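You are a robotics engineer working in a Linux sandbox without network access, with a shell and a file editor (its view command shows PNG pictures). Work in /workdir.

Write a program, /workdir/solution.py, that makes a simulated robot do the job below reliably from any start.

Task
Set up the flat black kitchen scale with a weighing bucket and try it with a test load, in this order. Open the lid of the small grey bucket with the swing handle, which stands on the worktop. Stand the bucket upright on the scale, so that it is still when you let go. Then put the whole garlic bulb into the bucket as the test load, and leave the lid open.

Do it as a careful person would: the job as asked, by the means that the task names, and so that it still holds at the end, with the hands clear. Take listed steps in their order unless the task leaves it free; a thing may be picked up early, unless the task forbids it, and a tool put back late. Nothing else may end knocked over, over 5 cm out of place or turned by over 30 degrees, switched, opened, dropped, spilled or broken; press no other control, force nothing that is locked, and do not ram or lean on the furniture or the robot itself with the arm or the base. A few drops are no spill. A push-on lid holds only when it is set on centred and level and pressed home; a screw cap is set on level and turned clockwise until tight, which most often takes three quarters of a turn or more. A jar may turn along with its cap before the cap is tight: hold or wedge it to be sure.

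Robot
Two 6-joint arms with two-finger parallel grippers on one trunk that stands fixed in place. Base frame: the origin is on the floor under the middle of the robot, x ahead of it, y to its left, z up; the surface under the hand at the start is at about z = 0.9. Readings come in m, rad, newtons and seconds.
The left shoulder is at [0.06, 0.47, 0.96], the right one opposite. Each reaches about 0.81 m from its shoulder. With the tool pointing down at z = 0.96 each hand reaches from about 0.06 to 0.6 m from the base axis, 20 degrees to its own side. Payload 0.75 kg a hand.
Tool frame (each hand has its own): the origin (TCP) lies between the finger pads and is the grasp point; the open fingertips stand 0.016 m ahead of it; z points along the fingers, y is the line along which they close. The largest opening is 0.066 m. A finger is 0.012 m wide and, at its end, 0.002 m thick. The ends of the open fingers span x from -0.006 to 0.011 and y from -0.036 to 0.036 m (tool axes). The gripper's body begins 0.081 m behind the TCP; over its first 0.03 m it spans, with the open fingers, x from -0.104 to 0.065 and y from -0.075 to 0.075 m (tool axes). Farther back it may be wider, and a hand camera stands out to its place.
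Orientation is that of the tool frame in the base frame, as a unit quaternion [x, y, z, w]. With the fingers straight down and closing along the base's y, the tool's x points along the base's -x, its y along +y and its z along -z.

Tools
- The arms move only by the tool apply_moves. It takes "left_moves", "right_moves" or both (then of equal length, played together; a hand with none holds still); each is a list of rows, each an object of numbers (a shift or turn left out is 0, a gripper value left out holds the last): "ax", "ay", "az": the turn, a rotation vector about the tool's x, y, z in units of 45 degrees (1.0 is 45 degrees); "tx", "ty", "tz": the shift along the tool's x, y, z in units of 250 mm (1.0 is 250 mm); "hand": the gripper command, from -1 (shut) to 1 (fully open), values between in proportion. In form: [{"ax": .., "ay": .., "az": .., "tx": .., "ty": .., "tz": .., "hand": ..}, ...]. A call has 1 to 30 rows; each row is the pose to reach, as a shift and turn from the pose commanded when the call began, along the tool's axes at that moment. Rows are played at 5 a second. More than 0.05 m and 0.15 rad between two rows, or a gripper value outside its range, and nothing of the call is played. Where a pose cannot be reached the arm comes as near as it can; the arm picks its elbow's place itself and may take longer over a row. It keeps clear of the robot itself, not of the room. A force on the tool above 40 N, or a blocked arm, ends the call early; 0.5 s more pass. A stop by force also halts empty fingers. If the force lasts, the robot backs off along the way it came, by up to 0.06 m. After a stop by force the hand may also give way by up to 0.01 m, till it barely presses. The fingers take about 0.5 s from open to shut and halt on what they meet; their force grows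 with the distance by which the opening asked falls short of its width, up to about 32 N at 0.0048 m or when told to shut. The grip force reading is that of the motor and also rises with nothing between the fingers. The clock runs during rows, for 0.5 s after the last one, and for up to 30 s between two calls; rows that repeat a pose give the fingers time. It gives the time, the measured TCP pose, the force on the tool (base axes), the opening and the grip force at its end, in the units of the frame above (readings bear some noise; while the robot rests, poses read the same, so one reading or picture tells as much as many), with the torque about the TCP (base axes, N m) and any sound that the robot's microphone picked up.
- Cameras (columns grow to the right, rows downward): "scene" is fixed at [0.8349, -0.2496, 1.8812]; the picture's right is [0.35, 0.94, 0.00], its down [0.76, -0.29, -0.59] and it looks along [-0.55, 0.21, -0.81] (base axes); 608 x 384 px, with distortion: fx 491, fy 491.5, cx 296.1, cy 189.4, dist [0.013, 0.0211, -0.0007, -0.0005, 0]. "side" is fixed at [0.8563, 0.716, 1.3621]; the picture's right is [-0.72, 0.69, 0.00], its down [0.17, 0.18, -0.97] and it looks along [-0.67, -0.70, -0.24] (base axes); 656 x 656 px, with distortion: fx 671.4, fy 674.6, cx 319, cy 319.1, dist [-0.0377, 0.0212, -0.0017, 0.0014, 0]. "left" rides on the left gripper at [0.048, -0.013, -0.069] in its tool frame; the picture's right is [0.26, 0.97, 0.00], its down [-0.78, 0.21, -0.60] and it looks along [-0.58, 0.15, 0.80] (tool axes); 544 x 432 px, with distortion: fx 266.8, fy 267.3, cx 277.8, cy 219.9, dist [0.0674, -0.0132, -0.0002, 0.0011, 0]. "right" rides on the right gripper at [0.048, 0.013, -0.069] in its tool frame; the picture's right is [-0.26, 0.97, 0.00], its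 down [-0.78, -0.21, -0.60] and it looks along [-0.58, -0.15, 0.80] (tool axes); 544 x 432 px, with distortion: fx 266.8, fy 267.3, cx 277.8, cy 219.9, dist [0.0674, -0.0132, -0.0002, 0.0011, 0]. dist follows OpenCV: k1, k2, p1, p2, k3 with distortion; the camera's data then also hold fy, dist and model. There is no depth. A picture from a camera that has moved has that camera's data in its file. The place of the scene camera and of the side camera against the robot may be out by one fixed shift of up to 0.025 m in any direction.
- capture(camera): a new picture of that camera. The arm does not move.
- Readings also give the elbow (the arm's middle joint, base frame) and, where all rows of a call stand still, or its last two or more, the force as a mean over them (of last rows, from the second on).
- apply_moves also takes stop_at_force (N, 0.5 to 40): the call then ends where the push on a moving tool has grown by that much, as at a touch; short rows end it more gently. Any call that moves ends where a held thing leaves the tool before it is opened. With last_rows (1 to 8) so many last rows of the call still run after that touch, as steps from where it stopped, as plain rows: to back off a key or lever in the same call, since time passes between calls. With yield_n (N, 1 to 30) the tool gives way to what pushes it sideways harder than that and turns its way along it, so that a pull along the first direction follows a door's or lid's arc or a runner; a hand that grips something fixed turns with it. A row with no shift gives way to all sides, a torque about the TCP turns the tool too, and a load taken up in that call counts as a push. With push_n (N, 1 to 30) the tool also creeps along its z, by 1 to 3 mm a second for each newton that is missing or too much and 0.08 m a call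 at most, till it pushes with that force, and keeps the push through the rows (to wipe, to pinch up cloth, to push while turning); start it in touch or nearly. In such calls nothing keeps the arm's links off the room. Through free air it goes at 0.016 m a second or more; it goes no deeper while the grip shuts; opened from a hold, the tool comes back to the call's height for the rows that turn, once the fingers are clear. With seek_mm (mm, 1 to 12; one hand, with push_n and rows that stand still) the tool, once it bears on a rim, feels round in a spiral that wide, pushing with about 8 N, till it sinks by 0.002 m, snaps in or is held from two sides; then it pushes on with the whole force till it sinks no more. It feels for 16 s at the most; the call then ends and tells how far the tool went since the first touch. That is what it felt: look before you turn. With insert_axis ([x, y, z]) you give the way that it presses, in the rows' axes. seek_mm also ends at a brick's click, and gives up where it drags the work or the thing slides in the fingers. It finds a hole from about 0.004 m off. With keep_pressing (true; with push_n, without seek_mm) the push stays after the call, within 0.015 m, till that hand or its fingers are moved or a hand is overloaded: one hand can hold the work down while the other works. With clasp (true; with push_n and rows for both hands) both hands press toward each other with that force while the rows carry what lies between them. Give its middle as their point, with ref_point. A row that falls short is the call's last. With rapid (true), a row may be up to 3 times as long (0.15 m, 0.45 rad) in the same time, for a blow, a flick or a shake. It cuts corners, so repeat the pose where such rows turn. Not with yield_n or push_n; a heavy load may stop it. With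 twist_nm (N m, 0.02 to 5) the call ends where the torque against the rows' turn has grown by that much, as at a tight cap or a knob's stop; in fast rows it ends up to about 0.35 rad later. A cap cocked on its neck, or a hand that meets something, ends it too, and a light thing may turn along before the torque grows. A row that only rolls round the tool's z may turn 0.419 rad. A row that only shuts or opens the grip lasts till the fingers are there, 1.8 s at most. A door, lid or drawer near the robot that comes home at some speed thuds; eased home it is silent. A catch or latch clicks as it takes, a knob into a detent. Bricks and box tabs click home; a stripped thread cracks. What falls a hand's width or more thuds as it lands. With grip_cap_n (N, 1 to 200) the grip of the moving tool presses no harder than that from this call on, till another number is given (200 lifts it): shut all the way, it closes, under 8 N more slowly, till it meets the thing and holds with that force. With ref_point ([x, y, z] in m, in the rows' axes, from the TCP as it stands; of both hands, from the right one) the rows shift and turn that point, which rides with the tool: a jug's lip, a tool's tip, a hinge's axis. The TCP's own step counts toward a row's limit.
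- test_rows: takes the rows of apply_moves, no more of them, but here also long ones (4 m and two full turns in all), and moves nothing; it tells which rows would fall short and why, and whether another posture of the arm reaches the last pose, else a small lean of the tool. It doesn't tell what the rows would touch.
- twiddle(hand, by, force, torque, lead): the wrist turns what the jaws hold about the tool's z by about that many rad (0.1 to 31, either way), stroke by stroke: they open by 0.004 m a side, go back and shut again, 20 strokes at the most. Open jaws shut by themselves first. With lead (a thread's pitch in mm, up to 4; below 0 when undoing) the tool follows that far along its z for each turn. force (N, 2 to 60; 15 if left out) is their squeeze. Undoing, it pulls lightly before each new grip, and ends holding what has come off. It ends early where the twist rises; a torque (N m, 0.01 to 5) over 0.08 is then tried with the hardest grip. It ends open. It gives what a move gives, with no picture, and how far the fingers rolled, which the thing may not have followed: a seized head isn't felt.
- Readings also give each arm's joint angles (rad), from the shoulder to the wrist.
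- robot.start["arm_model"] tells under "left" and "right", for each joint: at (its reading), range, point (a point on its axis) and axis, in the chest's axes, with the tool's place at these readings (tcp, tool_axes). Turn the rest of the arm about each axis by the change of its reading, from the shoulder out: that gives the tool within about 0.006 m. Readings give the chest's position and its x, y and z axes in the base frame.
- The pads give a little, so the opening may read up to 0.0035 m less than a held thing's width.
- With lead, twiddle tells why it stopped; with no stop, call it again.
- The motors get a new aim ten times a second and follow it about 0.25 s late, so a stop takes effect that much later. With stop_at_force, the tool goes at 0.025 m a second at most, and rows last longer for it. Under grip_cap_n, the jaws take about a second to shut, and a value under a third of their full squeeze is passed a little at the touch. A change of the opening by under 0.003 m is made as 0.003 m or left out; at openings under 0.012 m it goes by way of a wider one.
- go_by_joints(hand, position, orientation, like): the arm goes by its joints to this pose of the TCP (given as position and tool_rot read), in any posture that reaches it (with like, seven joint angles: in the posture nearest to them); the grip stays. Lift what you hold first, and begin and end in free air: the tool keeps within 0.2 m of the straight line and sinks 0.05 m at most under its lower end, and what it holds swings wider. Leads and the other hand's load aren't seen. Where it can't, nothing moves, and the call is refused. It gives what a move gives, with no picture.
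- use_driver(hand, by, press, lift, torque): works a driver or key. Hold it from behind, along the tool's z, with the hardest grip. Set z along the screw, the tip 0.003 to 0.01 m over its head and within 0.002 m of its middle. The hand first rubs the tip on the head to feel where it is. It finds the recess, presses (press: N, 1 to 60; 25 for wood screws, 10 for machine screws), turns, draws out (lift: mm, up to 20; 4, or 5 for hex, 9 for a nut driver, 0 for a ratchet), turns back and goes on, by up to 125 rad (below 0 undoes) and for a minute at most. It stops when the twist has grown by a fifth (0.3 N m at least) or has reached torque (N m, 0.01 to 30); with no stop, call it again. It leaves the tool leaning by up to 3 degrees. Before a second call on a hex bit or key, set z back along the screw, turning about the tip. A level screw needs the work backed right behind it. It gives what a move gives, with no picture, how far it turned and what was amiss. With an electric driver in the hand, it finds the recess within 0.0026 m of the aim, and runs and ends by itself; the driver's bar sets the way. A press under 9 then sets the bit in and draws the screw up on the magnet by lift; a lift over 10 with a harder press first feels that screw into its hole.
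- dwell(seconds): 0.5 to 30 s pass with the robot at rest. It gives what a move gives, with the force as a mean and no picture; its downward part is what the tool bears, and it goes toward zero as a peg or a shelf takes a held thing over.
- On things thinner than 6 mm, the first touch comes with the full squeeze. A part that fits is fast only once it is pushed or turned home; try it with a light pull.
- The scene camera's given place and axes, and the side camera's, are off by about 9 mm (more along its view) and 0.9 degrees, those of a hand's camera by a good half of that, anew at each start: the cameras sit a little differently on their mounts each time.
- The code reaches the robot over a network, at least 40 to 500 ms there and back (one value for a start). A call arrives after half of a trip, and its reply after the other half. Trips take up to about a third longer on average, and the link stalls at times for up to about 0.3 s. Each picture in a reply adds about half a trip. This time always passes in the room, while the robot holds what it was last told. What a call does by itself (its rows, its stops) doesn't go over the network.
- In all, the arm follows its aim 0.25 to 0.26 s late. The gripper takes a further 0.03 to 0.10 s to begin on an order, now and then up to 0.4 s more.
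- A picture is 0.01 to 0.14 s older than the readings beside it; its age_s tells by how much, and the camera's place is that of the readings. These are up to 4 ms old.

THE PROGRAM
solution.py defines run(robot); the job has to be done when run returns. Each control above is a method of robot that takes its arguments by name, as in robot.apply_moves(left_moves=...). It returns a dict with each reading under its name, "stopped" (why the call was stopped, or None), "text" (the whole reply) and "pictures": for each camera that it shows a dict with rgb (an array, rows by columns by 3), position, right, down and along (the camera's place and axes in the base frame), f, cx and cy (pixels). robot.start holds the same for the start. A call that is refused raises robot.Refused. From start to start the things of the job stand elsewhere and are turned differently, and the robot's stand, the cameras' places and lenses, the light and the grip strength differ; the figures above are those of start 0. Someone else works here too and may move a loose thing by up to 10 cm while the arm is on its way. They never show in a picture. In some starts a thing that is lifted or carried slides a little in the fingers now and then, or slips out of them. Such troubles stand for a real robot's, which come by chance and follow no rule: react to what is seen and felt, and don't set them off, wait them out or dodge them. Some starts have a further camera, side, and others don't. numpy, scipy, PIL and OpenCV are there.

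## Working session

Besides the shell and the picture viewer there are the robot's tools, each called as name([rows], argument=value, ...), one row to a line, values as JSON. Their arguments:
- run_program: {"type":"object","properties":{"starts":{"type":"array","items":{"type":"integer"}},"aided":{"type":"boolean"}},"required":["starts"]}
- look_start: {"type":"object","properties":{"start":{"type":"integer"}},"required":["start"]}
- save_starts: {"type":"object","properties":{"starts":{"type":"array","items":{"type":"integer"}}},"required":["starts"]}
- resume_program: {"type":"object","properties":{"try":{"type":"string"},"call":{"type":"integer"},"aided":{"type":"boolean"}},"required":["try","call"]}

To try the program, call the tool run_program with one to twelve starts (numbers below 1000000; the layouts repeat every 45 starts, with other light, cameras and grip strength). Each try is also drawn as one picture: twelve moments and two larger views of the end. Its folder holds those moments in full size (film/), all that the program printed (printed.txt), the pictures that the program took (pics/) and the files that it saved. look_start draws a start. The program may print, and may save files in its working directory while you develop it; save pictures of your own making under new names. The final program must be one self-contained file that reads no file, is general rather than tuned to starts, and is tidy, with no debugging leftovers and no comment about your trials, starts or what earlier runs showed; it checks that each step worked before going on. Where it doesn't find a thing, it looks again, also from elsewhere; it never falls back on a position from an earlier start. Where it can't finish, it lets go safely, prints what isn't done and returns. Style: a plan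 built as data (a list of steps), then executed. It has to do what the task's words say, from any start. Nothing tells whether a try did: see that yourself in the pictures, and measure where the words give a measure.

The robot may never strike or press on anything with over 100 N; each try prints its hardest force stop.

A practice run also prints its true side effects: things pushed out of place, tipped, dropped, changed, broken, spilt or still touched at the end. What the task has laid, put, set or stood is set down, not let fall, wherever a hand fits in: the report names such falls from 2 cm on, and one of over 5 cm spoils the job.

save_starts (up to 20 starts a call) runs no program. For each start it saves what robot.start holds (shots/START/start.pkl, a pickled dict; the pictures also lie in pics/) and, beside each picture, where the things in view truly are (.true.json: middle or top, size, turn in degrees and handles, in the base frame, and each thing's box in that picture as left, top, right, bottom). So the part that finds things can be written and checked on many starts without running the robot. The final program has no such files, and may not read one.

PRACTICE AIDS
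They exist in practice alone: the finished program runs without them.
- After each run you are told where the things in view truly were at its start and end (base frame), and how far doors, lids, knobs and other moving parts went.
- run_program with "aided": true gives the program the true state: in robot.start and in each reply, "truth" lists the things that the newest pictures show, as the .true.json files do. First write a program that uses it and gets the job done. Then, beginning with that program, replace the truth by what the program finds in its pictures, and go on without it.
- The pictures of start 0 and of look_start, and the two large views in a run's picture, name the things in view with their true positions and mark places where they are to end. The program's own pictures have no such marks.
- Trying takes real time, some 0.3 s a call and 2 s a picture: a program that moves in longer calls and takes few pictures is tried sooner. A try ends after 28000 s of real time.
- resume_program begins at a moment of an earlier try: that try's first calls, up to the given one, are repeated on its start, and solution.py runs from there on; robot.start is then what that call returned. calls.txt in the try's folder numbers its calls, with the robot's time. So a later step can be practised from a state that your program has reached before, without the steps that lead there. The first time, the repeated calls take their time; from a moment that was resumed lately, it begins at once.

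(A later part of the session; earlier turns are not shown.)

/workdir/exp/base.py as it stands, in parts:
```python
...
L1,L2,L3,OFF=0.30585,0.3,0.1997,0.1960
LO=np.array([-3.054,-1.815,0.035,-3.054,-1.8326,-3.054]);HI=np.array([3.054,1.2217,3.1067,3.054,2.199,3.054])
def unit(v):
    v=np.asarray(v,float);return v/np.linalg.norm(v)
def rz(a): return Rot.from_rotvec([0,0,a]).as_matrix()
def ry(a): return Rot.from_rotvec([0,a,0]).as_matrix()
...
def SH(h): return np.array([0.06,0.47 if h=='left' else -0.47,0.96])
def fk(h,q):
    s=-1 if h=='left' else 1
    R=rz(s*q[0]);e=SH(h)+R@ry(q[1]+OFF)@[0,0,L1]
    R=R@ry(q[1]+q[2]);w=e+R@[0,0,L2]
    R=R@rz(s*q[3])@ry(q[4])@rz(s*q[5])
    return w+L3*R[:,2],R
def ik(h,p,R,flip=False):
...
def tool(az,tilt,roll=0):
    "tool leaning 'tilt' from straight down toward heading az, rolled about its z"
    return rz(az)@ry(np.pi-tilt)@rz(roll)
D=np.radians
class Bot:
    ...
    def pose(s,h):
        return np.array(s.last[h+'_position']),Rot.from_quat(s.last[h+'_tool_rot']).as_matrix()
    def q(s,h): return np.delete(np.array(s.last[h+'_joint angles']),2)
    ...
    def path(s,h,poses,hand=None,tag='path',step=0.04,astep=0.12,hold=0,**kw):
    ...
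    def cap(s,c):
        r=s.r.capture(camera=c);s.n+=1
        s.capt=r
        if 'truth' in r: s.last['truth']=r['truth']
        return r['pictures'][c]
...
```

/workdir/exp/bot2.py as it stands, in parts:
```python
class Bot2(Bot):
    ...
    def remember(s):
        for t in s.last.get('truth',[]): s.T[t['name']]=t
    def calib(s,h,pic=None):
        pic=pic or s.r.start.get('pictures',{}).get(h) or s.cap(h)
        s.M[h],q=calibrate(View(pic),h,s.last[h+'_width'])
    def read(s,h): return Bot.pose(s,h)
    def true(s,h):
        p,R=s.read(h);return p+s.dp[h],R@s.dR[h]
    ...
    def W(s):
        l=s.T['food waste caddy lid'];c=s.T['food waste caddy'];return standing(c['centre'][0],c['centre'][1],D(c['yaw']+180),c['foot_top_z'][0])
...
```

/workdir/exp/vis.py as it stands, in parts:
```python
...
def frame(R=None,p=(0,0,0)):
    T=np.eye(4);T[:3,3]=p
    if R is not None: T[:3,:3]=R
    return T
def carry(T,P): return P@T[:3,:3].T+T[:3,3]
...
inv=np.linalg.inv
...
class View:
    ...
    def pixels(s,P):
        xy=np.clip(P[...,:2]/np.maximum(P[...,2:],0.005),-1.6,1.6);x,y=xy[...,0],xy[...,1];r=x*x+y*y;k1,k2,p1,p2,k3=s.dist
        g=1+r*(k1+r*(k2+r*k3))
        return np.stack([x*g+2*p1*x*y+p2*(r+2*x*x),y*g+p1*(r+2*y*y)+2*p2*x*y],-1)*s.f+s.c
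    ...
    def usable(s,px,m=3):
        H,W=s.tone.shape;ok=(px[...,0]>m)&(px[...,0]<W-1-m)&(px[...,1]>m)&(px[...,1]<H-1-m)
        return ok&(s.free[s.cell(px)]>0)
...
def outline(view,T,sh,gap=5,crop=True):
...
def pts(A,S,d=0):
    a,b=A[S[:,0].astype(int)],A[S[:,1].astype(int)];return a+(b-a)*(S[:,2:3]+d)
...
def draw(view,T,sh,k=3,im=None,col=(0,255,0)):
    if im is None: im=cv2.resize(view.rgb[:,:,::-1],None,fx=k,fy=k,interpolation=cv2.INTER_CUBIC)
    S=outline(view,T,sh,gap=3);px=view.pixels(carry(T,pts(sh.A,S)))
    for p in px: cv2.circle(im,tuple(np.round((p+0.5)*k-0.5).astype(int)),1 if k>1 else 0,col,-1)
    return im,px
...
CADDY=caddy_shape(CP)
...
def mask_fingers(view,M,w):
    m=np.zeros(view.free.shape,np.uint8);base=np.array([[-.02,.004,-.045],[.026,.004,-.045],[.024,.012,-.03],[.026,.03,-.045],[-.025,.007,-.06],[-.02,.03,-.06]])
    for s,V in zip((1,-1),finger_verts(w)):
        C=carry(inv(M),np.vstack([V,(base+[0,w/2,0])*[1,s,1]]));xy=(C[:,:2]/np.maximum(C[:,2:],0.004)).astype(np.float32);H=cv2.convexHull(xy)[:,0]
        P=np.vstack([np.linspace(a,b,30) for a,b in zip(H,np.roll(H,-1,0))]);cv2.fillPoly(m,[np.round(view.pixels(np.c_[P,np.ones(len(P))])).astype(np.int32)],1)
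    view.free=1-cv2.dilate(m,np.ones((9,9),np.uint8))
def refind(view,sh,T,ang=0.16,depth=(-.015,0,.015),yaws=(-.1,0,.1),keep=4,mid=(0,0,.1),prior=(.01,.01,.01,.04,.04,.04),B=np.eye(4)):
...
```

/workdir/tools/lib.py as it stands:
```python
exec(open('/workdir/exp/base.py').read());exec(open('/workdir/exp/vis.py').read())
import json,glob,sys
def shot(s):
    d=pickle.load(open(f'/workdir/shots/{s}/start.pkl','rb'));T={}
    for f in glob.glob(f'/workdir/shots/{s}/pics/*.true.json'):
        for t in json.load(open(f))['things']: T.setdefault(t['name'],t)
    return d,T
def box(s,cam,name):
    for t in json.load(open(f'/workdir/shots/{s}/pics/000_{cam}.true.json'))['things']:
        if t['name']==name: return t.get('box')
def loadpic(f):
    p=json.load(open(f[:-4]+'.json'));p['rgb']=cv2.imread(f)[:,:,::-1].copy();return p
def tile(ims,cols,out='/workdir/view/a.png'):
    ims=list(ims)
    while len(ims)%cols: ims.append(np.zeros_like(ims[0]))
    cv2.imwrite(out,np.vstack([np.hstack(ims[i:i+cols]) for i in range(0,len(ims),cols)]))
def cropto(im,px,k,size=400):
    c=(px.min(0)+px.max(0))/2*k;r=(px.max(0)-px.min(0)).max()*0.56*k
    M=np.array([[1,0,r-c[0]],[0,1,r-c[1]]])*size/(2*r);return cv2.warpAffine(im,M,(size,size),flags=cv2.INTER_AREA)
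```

View /workdir/view/a.png

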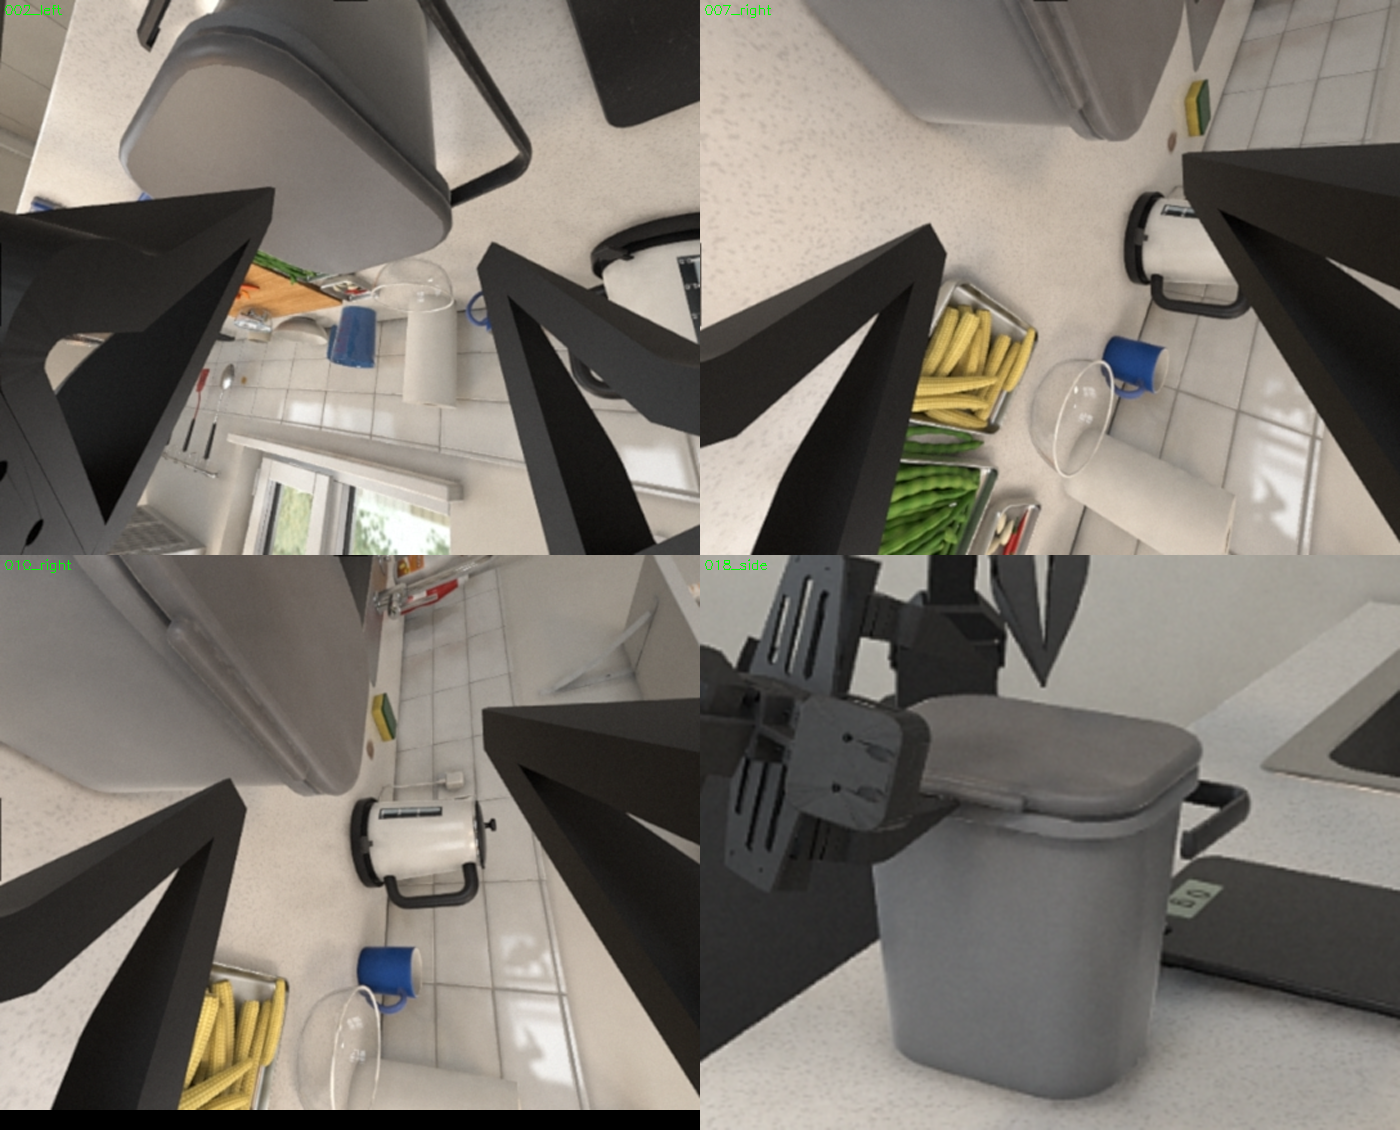

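```bash
cd /workdir && cat > tools/lay.py <<'EOF'
exec(open('/workdir/tools/lib.py').read())
for s in range(35):
    d,T=shot(s);c=T['food waste caddy'];p=T['kitchen scale pan']['top'];g=T.get('garlic bulb',{}).get('centre',[0,0,0]);C=np.array(c['centre'][:2])
    dl=np.linalg.norm(C-SH('left')[:2]);dr=np.linalg.norm(C-SH('right')[:2])
    print('%2d caddy %.2f %5.2f tab %4d dL %.2f dR %.2f | scale %.2f %5.2f dL %.2f dR %.2f | garlic %.2f %.2f dL %.2f'%(s,*C,(c['yaw']-90+180)%360-180,dl,dr,*p[:2],np.linalg.norm(p[:2]-SH('left')[:2]),np.linalg.norm(p[:2]-SH('right')[:2]),*g[:2],np.linalg.norm(g[:2]-SH('left')[:2])))
EOF
python3 tools/lay.py; python3 -c "
import json,glob
T={}
for f in glob.glob('/workdir/shots/6/pics/*.true.json'):
    for t in json.load(open(f))['things']: T[t['name']+str(t.get('centre',''))]=t
for t in T.values():
    if 'bean' in t['name'] or 'baby' in t['name']: continue
    print(t['name'],t.get('centre',t.get('top')),t.get('size'))
"
```

```text
 0 caddy 0.40 -0.14 tab   95 dL 0.70 dR 0.48 | scale 0.51  0.06 dL 0.61 dR 0.69 | garlic 0.35 0.23 dL 0.37
 1 caddy 0.51 -0.07 tab   90 dL 0.70 dR 0.60 | scale 0.66  0.20 dL 0.66 dR 0.90 | garlic 0.69 0.43 dL 0.64
 2 caddy 0.54 -0.19 tab -108 dL 0.81 dR 0.56 | scale 0.51  0.06 dL 0.61 dR 0.69 | garlic 0.40 0.19 dL 0.44
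 3 caddy 0.44 -0.17 tab -119 dL 0.74 dR 0.49 | scale 0.56  0.10 dL 0.62 dR 0.76 | garlic 0.62 0.33 dL 0.58
 4 caddy 0.60 -0.18 tab   84 dL 0.85 dR 0.61 | scale 0.51  0.06 dL 0.61 dR 0.69 | garlic 0.32 0.27 dL 0.32
 5 caddy 0.60 -0.19 tab   76 dL 0.85 dR 0.61 | scale 0.56  0.01 dL 0.68 dR 0.69 | garlic 0.49 0.29 dL 0.47
 6 caddy 0.39 -0.06 tab  -89 dL 0.62 dR 0.52 | scale 0.51  0.15 dL 0.55 dR 0.77 | garlic 0.53 0.40 dL 0.47
 7 caddy 0.37 -0.05 tab  -86 dL 0.60 dR 0.52 | scale 0.51  0.26 dL 0.50 dR 0.85 | garlic 0.56 0.49 dL 0.50
 8 caddy 0.36 -0.07 tab -129 dL 0.62 dR 0.50 | scale 0.51  0.15 dL 0.55 dR 0.77 | garlic 0.38 0.30 dL 0.36
 9 caddy 0.44 -0.02 tab   67 dL 0.62 dR 0.59 | scale 0.56  0.20 dL 0.57 dR 0.84 | garlic 0.36 0.30 dL 0.35
10 caddy 0.47 -0.05 tab -168 dL 0.67 dR 0.59 | scale 0.51  0.15 dL 0.55 dR 0.77 | garlic 0.46 0.33 dL 0.42
11 caddy 0.47  0.01 tab   67 dL 0.61 dR 0.63 | scale 0.51  0.20 dL 0.52 dR 0.81 | garlic 0.43 0.39 dL 0.38
12 caddy 0.43 -0.12 tab  168 dL 0.70 dR 0.51 | scale 0.56  0.20 dL 0.57 dR 0.84 | garlic 0.38 0.37 dL 0.33
13 caddy 0.39 -0.09 tab -154 dL 0.65 dR 0.51 | scale 0.51  0.15 dL 0.55 dR 0.77 | garlic 0.56 0.34 dL 0.52
14 caddy 0.48 -0.04 tab  108 dL 0.66 dR 0.61 | scale 0.56  0.20 dL 0.57 dR 0.84 | garlic 0.54 0.36 dL 0.49
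15 caddy 0.51 -0.11 tab  104 dL 0.73 dR 0.57 | scale 0.61  0.15 dL 0.64 dR 0.83 | garlic 0.43 0.26 dL 0.42
16 caddy 0.61 -0.10 tab  -39 dL 0.79 dR 0.66 | scale 0.56  0.10 dL 0.62 dR 0.76 | garlic 0.43 0.31 dL 0.41
17 caddy 0.44 -0.07 tab  -74 dL 0.66 dR 0.56 | scale 0.56  0.20 dL 0.57 dR 0.84 | garlic 0.54 0.40 dL 0.49
18 caddy 0.48 -0.14 tab  107 dL 0.75 dR 0.53 | scale 0.61  0.06 dL 0.69 dR 0.76 | garlic 0.60 0.27 dL 0.57
19 caddy 0.53 -0.05 tab  -70 dL 0.70 dR 0.63 | scale 0.51  0.15 dL 0.55 dR 0.77 | garlic 0.46 0.42 dL 0.40
20 caddy 0.42 -0.21 tab -174 dL 0.77 dR 0.44 | scale 0.51  0.10 dL 0.58 dR 0.73 | garlic 0.31 0.22 dL 0.36
21 caddy 0.51 -0.20 tab  -83 dL 0.81 dR 0.53 | scale 0.56  0.01 dL 0.68 dR 0.69 | garlic 0.39 0.25 dL 0.40
22 caddy 0.54 -0.17 tab    7 dL 0.80 dR 0.56 | scale 0.51  0.06 dL 0.61 dR 0.69 | garlic 0.42 0.28 dL 0.41
23 caddy 0.46 -0.10 tab  -71 dL 0.70 dR 0.54 | scale 0.56  0.10 dL 0.62 dR 0.76 | garlic 0.51 0.27 dL 0.49
24 caddy 0.42 -0.10 tab -141 dL 0.67 dR 0.52 | scale 0.56  0.20 dL 0.57 dR 0.84 | garlic 0.55 0.34 dL 0.50
25 caddy 0.52  0.01 tab -105 dL 0.65 dR 0.67 | scale 0.51  0.20 dL 0.52 dR 0.81 | garlic 0.38 0.35 dL 0.34
26 caddy 0.51 -0.17 tab  149 dL 0.78 dR 0.54 | scale 0.66  0.10 dL 0.70 dR 0.83 | garlic 0.55 0.28 dL 0.52
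27 caddy 0.44 -0.07 tab -165 dL 0.66 dR 0.55 | scale 0.51  0.15 dL 0.55 dR 0.77 | garlic 0.56 0.35 dL 0.52
28 caddy 0.45 -0.07 tab  173 dL 0.66 dR 0.56 | scale 0.51  0.15 dL 0.55 dR 0.77 | garlic 0.47 0.35 dL 0.43
29 caddy 0.63 -0.26 tab  -85 dL 0.93 dR 0.61 | scale 0.51 -0.04 dL 0.69 dR 0.62 | garlic 0.48 0.19 dL 0.51
30 caddy 0.57 -0.26 tab  148 dL 0.89 dR 0.55 | scale 0.51 -0.04 dL 0.69 dR 0.62 | garlic 0.42 0.15 dL 0.48
31 caddy 0.55 -0.17 tab  -97 dL 0.80 dR 0.58 | scale 0.66  0.10 dL 0.70 dR 0.83 | garlic 0.45 0.26 dL 0.44
32 caddy 0.38 -0.12 tab  127 dL 0.67 dR 0.48 | scale 0.51  0.15 dL 0.55 dR 0.77 | garlic 0.33 0.28 dL 0.33
33 caddy 0.48 -0.01 tab  160 dL 0.64 dR 0.63 | scale 0.56  0.20 dL 0.57 dR 0.84 | garlic 0.41 0.35 dL 0.37
34 caddy 0.61 -0.22 tab  -95 dL 0.89 dR 0.61 | scale 0.51 -0.04 dL 0.69 dR 0.62 | garlic 0.42 0.12 dL 0.50
food waste caddy lid [0.385, -0.059, 1.065] None
food waste caddy [0.385, -0.058, 0.979] [0.166, 0.14, 0.158]
kitchen scale pan [0.512, 0.155, 0.918] [0.146, 0.14]
garlic bulb [0.525, 0.395, 0.926] [0.056, 0.056, 0.051]
dish brush [0.378, -0.5, 0.92] [0.25, 0.05, 0.039]
```

View /workdir/shots/6/pics/000_scene.png

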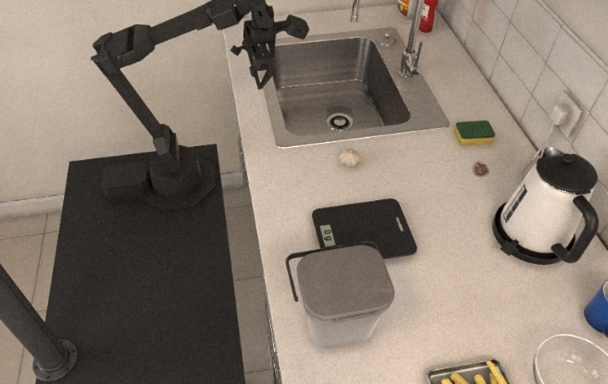

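```bash
cd /workdir && cat > exp/mot.py <<'EOF'
def chain(h,q):
    "frames after each joint: list of (point, axis) and the tool frame"
    s=-1 if h=='left' else 1
    R1=rz(s*q[0]);e=SH(h)+R1@ry(q[1]+OFF)@[0,0,L1]
    R3=R1@ry(q[1]+q[2]);w=e+R3@[0,0,L2]
    R4=R3@rz(s*q[3]);R=R4@ry(q[4])@rz(s*q[5])
    return [(SH(h),s*R1[:,2]),(SH(h),R1[:,1]),(e,R1[:,1]),(w,s*R3[:,2]),(w,R4[:,1]),(w,s*R[:,2])],frame(R,w+L3*R[:,2])
def hand_balls(w):
    B=[[x,s*(w/2+y),z,r] for s in(1,-1) for x,y,z,r in((.004,.001,.011,.006),(.003,.004,0,.009),(.002,.008,-.016,.013),(0,.013,-.04,.021),(0,.015,-.065,.025))]
    B+=[[0,y,-.1,.028] for y in(-.055,-.02,.02,.055)]+[[-.075,0,-.105,.036],[-.04,0,-.12,.03],[.045,0,-.088,.025],[0,0,-.145,.048],[0,0,-.2,.048]]
    return np.array(B)
def balls(h,q,w=0.066):
    J,T=chain(h,q);B=hand_balls(w);B[:,:3]=carry(T,B[:,:3]);k=np.linspace(0,1,7)[:,None]
    return np.vstack([B,np.c_[J[3][0]*(1-k)+J[2][0]*k,np.full(7,.042)],np.c_[J[2][0]*(1-k[:4])+J[0][0]*k[:4],np.full(4,.04)]])
def box_gap(B,T,lo,hi):
    P=carry(inv(T),B[:,:3]);d=np.maximum(np.array(lo)-P,P-np.array(hi))
    return (np.linalg.norm(np.maximum(d,0),axis=1)+np.minimum(d.max(1),0)-B[:,3]).min()
def ball_gap(A,B): return (np.linalg.norm(A[:,None,:3]-B[None,:,:3],axis=2)-A[:,None,3]-B[None,:,3]).min()
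def jmargin(q): return -1 if q is None else min((q-LO).min(),(HI-q).min(),q[4])
def jpath(h,a,b):
    n=int(max(1,np.ceil(np.abs(b-a).max()/0.05)));return [fk(h,a+(b-a)*k/n) for k in range(1,n+1)]
def thin(p0,R0,poses,step=0.04,astep=0.12):
    out=[];a,A=p0,R0
    for i,(p,R) in enumerate(poses):
        if i==len(poses)-1: out.append((p,R));break
        n,N=poses[i+1]
        if np.linalg.norm(n-a)>step or np.linalg.norm(Rot.from_matrix(A.T@N).as_rotvec())>astep: out.append((p,R));a,A=p,R
    return out
def jmove(b,h,q,**kw):
    return b.path(h,thin(*Bot.pose(b,h),jpath(h,b.q(h),q)),**kw)
HOME=np.array([0,-.335,1.585,0,1.9,0])
EOF
cat > exp/e5.py <<'EOF'
def run(robot):
    b=Bot2(robot);W=b.W();rng=np.random.default_rng(1);out=[]
    for h in('right','left'):
        b.calib(h);M=b.M[h]
        def gap(q):
            B=balls(h,q);return min(box_gap(B,W,(-.09,-.105,0),(.09,.085,.175)),(B[:-4,2]-B[:-4,3]).min()-0.95,0.80-(B[:,0]+B[:,3]).max(),np.hypot(B[:,0],B[:,1]).min()-0.12,0.1+(B[:,1]*(1 if h=='left' else -1)).min()+0.1)
        k=0;tries=0
        while k<22 and tries<40000:
            tries+=1
            R=tool(rng.uniform(-np.pi,np.pi),rng.uniform(0,D(95)),rng.uniform(-np.pi,np.pi))
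            c=carry(W,np.array([0,0,.11]));ray=unit([rng.uniform(-.2,.2),rng.uniform(-.45,-.25),1])*rng.uniform(.23,.33)
            p=c-R@carry(M,ray);q=ik(h,p,R)
            if jmargin(q)<0.2: continue
            a=b.q(h)
            if min(gap(a+(q-a)*t) for t in np.linspace(.05,1,20))<0.03: continue
            r=jmove(b,h,q,hold=1)
            if r['stopped']: print('stopped',q);break
            pic=b.cap(h);b.remember();k+=1
            out.append(dict(pic=pic,h=h,M=M,w=b.last[h+'_width'],W=b.W(),read=frame(*b.read(h)[::-1]),q=b.q(h),q_from=a,q_aim=q,F=b.last[h+'_wrist_force'],truth=dict(b.T)))
        print(h,k,tries)
        a=b.q(h)
        for via in [None]+[HOME+rng.normal(size=6)*.5 for _ in range(300)]:
            L=[a]+([] if via is None else [via])+[HOME]
            if jmargin(L[1])>.1 and min(gap(u+(v-u)*t) for u,v in zip(L,L[1:]) for t in np.linspace(.05,1,20))>0.025:
                for v in L[1:]: jmove(b,h,v)
                break
    pickle.dump(out,open('fixes.pkl','wb'))
EOF
cat exp/base.py exp/vis.py exp/bot2.py exp/mot.py exp/e5.py > solution.py
```

```text
(no output)
```

run_program(starts=[9,6,27], aided=true)

```text
start 9: the program ran to its end; ended at 301 s after 110 calls; force stops 0; side effects: none; picture: runs/009_start9/film.png
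truly, at the start (base frame, m): food waste caddy lid middle [0.441, -0.016, 1.065], turned to -0.0 degrees (shut 0.0, open 108.0); food waste caddy middle [0.44, -0.017, 0.979], turned 157.0 degrees; kitchen scale pan top [0.562, 0.205, 0.918], turned -90.0 degrees; garlic bulb middle [0.364, 0.3, 0.926], turned 153.0 degrees; dish brush middle [0.428, -0.45, 0.92], turned -90.0 degrees; green bean middle [0.586, -0.357, 0.908], turned 88.0 degrees; tea towel middle [0.426, -0.75, 0.903], its own corners [[0.312, -0.917, 0.901], [0.317, -0.915, 0.903], [0.316, -0.908, 0.904], [0.316, -0.904, 0.906]], 27% lying open; green bean middle [0.611, -0.373, 0.924], turned -152.0 degrees; green bean middle [0.623, -0.401, 0.92], turned 18.0 degrees; green bean middle [0.597, -0.363, 0.908], turned -92.0 degrees; green bean middle [0.623, -0.393, 0.921], turned 16.0 degrees; green bean middle [0.606, -0.332, 0.929], turned 22.0 degrees; green bean middle [0.622, -0.425, 0.908], turned 175.0 degrees; green bean middle [0.63, -0.382, 0.93], turned -139.0 degrees; green bean middle [0.631, -0.383, 0.922], turned 12.0 degrees; green bean middle [0.61, -0.354, 0.908], turned 97.0 degrees
truly, at the end (base frame, m): food waste caddy lid middle [0.441, -0.016, 1.065], turned to -0.0 degrees (shut 0.0, open 108.0); food waste caddy middle [0.44, -0.017, 0.979], turned 157.0 degrees; kitchen scale pan top [0.562, 0.205, 0.918], turned -90.0 degrees; garlic bulb middle [0.364, 0.3, 0.926], turned 153.0 degrees; dish brush middle [0.428, -0.45, 0.92], turned -90.0 degrees; green bean middle [0.586, -0.357, 0.908], turned 88.0 degrees; tea towel middle [0.426, -0.75, 0.903], its own corners [[0.312, -0.917, 0.901], [0.317, -0.915, 0.903], [0.316, -0.908, 0.904], [0.316, -0.904, 0.906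]], 27% lying open; green bean middle [0.611, -0.373, 0.924], turned -152.0 degrees; green bean middle [0.623, -0.401, 0.92], turned 18.0 degrees; green bean middle [0.597, -0.363, 0.908], turned -92.0 degrees; green bean middle [0.623, -0.393, 0.921], turned 16.0 degrees; green bean middle [0.606, -0.332, 0.929], turned 22.0 degrees; green bean middle [0.622, -0.425, 0.908], turned 175.0 degrees; green bean middle [0.63, -0.382, 0.93], turned -139.0 degrees; green bean middle [0.631, -0.383, 0.922], turned 12.0 degrees; green bean middle [0.61, -0.354, 0.908], turned 97.0 degrees
truly, parts that move: food waste caddy lid turns from 0 (shut) to 108 (open) degrees: -0 at the start, -0 to -0 on the way, -0 at the end; food waste caddy handle turns from -94 (shut) to 94 (open) degrees: -94 at the start, -94 to -94 on the way, -94 at the end; kitchen scale tare button slides from 0 (shut) to 2 (open) mm: -0 at the start, -0 to -0 on the way, -0 at the end; top kitchen unit drawer slides from 0 (shut) to 643 (open) mm: 0 at the start, 0 to 0 on the way, 0 at the end; kettle switch turns from 0 (shut) to 14 (open) degrees: 0 at the start, 0 to 0 on the way, 0 at the end
right 22 243
left 22 244

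start 6: the program ran to its end; ended at 186 s after 62 calls; force stops 0; side effects: none; picture: runs/009_start6/film.png
truly, at the start (base frame, m): food waste caddy lid middle [0.385, -0.059, 1.065], turned to -0.0 degrees (shut 0.0, open 108.0); food waste caddy middle [0.385, -0.058, 0.979], turned 1.0 degrees; kitchen scale pan top [0.512, 0.155, 0.918], turned -90.0 degrees; garlic bulb middle [0.525, 0.395, 0.926], turned 40.0 degrees; dish brush middle [0.378, -0.5, 0.92], turned -90.0 degrees; green bean middle [0.536, -0.407, 0.908], turned 88.0 degrees; green bean middle [0.561, -0.423, 0.924], turned -152.0 degrees; green bean middle [0.556, -0.382, 0.929], turned 22.0 degrees; green bean middle [0.547, -0.413, 0.908], turned -92.0 degrees; green bean middle [0.573, -0.451, 0.92], turned 18.0 degrees; green bean middle [0.573, -0.443, 0.921], turned 16.0 degrees; green bean middle [0.579, -0.399, 0.933], turned 24.0 degrees; green bean middle [0.58, -0.432, 0.93], turned -139.0 degrees; green bean middle [0.565, -0.407, 0.915], turned 126.0 degrees; green bean middle [0.581, -0.433, 0.922], turned 12.0 degrees; green bean middle [0.56, -0.404, 0.908], turned 97.0 degrees
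truly, at the end (base frame, m): food waste caddy lid middle [0.385, -0.059, 1.065], turned to -0.0 degrees (shut 0.0, open 108.0); food waste caddy middle [0.385, -0.058, 0.979], turned 1.0 degrees; kitchen scale pan top [0.512, 0.155, 0.918], turned -90.0 degrees; garlic bulb middle [0.525, 0.395, 0.926], turned 40.0 degrees; dish brush middle [0.378, -0.5, 0.92], turned -90.0 degrees; green bean middle [0.536, -0.407, 0.908], turned 88.0 degrees; green bean middle [0.561, -0.423, 0.924], turned -152.0 degrees; green bean middle [0.556, -0.382, 0.929], turned 22.0 degrees; green bean middle [0.547, -0.413, 0.908], turned -92.0 degrees; green bean middle [0.573, -0.451, 0.92], turned 18.0 degrees; green bean middle [0.573, -0.443, 0.921], turned 16.0 degrees; green bean middle [0.579, -0.399, 0.933], turned 24.0 degrees; green bean middle [0.58, -0.432, 0.93], turned -139.0 degrees; green bean middle [0.565, -0.407, 0.915], turned 126.0 degrees; green bean middle [0.581, -0.433, 0.922], turned 12.0 degrees; green bean middle [0.56, -0.404, 0.908], turned 97.0 degrees
truly, parts that move: food waste caddy lid turns from 0 (shut) to 108 (open) degrees: -0 at the start, -0 to -0 on the way, -0 at the end; food waste caddy handle turns from -94 (shut) to 94 (open) degrees: -94 at the start, -94 to -94 on the way, -94 at the end; kitchen scale tare button slides from 0 (shut) to 2 (open) mm: -0 at the start, -0 to -0 on the way, -0 at the end; top kitchen unit drawer slides from 0 (shut) to 643 (open) mm: 0 at the start, 0 to 0 on the way, 0 at the end
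right 22 178
left 3 40000

start 27: the program ran to its end; ended at 285 s after 104 calls; force stops 0; side effects: none; picture: runs/009_start27/film.png
truly, at the start (base frame, m): food waste caddy lid middle [0.441, -0.073, 1.065], turned to -0.0 degrees (shut 0.0, open 108.0); food waste caddy middle [0.442, -0.073, 0.979], turned -75.0 degrees; kitchen scale pan top [0.512, 0.155, 0.918], turned -90.0 degrees; garlic bulb middle [0.564, 0.354, 0.926], turned -175.0 degrees; dish brush middle [0.378, -0.5, 0.92], turned -90.0 degrees; green bean middle [0.536, -0.407, 0.908], turned 88.0 degrees; green bean middle [0.561, -0.423, 0.924], turned -152.0 degrees; green bean middle [0.556, -0.382, 0.929], turned 22.0 degrees; green bean middle [0.547, -0.413, 0.908], turned -92.0 degrees; green bean middle [0.573, -0.451, 0.92], turned 18.0 degrees; green bean middle [0.573, -0.443, 0.921], turned 16.0 degrees; green bean middle [0.579, -0.399, 0.933], turned 24.0 degrees; green bean middle [0.58, -0.432, 0.93], turned -139.0 degrees; green bean middle [0.565, -0.407, 0.915], turned 126.0 degrees; green bean middle [0.581, -0.433, 0.922], turned 12.0 degrees; green bean middle [0.56, -0.404, 0.908], turned 97.0 degrees
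truly, at the end (base frame, m): food waste caddy lid middle [0.441, -0.073, 1.065], turned to -0.0 degrees (shut 0.0, open 108.0); food waste caddy middle [0.442, -0.073, 0.979], turned -75.0 degrees; kitchen scale pan top [0.512, 0.155, 0.918], turned -90.0 degrees; garlic bulb middle [0.564, 0.354, 0.926], turned -175.0 degrees; dish brush middle [0.378, -0.5, 0.92], turned -90.0 degrees; green bean middle [0.536, -0.407, 0.908], turned 88.0 degrees; green bean middle [0.561, -0.423, 0.924], turned -152.0 degrees; green bean middle [0.556, -0.382, 0.929], turned 22.0 degrees; green bean middle [0.547, -0.413, 0.908], turned -92.0 degrees; green bean middle [0.573, -0.451, 0.92], turned 18.0 degrees; green bean middle [0.573, -0.443, 0.921], turned 16.0 degrees; green bean middle [0.579, -0.399, 0.933], turned 24.0 degrees; green bean middle [0.58, -0.432, 0.93], turned -139.0 degrees; green bean middle [0.565, -0.407, 0.915], turned 126.0 degrees; green bean middle [0.581, -0.433, 0.922], turned 12.0 degrees; green bean middle [0.56, -0.404, 0.908], turned 97.0 degrees
truly, parts that move: food waste caddy lid turns from 0 (shut) to 108 (open) degrees: -0 at the start, -0 to -0 on the way, -0 at the end; food waste caddy handle turns from -94 (shut) to 94 (open) degrees: -94 at the start, -94 to -94 on the way, -94 at the end; kitchen scale tare button slides from 0 (shut) to 2 (open) mm: -0 at the start, -0 to -0 on the way, -0 at the end; top kitchen unit drawer slides from 0 (shut) to 643 (open) mm: 0 at the start, 0 to 0 on the way, 0 at the end; kettle switch turns from 0 (shut) to 14 (open) degrees: 0 at the start, 0 to 0 on the way, 0 at the end
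right 22 234
left 22 253
```

```bash
cd /workdir && cat > tools/fitall.py <<'EOF'
exec(open('/workdir/tools/lib.py').read())
exec(open('/workdir/exp/mot.py').read())
F=[]
for d in sys.argv[1:]:
    for f in pickle.load(open(d+'/fixes.pkl','rb')):
        v=View(f['pic']);mask_fingers(v,f['M'],f['w']);T,q,S=refind(v,CADDY,inv(f['read']@f['M'])@f['W'],B=inv(f['W'])@f['read'],prior=(.015,.015,.015,.06,.06,.06))
        f['T']=T;f['run']=d;f['qual']=q;X=f['W']@inv(T)@inv(f['M']);F.append(f)
pickle.dump(F,open('/workdir/view/cal.pkl','wb'))
ims=[]
for f in F[:44:3][:12]:
    v=View(f['pic']);mask_fingers(v,f['M'],f['w']);im=draw(v,f['T'],CADDY,1)[0];ims.append(im[:330,50:500])
tile(ims,4)
EOF
time python3 tools/fitall.py runs/009_start9 runs/009_start6 runs/009_start27
```

```text
real	0m39.954s
user	0m48.087s
sys	0m0.719s
```

View /workdir/view/a.png

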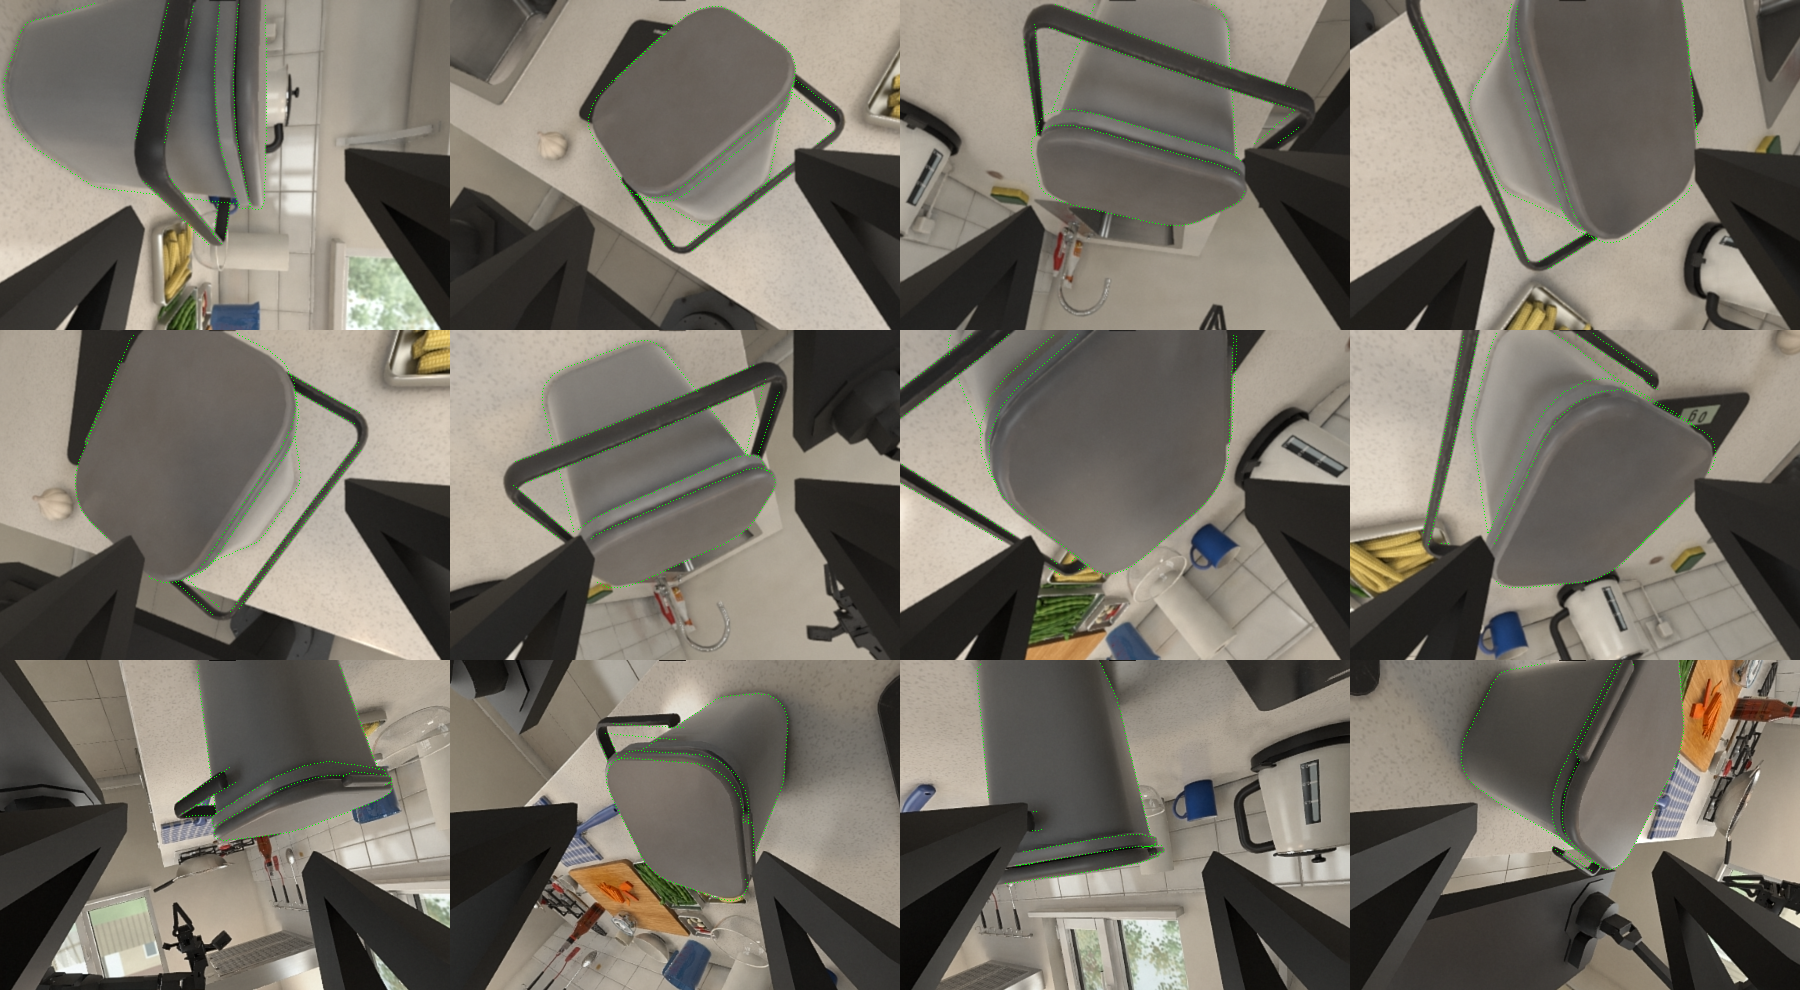

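```bash
cd /workdir && cat > tools/zoomtab.py <<'EOF'
exec(open('/workdir/tools/lib.py').read())
F=pickle.load(open('/workdir/view/cal.pkl','rb'));L=[]
for i,f in enumerate(F):
    e=inv(f['T'])[:3,3]-[0,.076,.163];v=View(f['pic']);mask_fingers(v,f['M'],f['w']);px=v.pixels(carry(f['T'],np.array([[np.sign(e[0])*.034,.076,.163]])))
    if v.usable(px,25)[0] and e[1]>-0.03: L.append((abs(e[2])/np.linalg.norm(e),i,px[0],e))
ims=[]
for _,i,px,e in sorted(L,key=lambda l:l[0])[:8]:
    f=F[i];v=View(f['pic']);print(i,e);v.rgb=np.clip(v.rgb*1.6,0,255).astype(np.uint8)
    up=v.pixels(carry(f['T'],np.array([[np.sign(e[0])*.034,.076,.173]])))[0]-px;a=np.degrees(np.arctan2(up[0],-up[1]))
    M=cv2.getRotationMatrix2D(tuple(px),a,4.5);M[:,2]+=np.array([225,150])-px
    im=cv2.warpAffine(v.rgb[:,:,::-1],M,(450,300),flags=cv2.INTER_CUBIC);im2=im.copy()
    S=outline(v,f['T'],CADDY,gap=2)
    for p in v.pixels(carry(f['T'],pts(CADDY.A,S)))@M[:,:2].T+M[:,2]: cv2.circle(im2,tuple(np.round(p).astype(int)),1,(0,255,0),-1)
    ims+=[im,im2]
tile(ims,4)
EOF
python3 tools/zoomtab.py
```

```text
39 [-0.2791  0.0427 -0.0018]
56 [-0.0321  0.2203  0.0016]
34 [-0.0756  0.1496 -0.0014]
30 [-0.2681  0.0301  0.0024]
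94 [0.3007 0.015  0.0111]
35 [-0.0597  0.1632  0.007 ]
71 [-0.0975  0.2447  0.0127]
62 [0.083  0.1581 0.0138]
```

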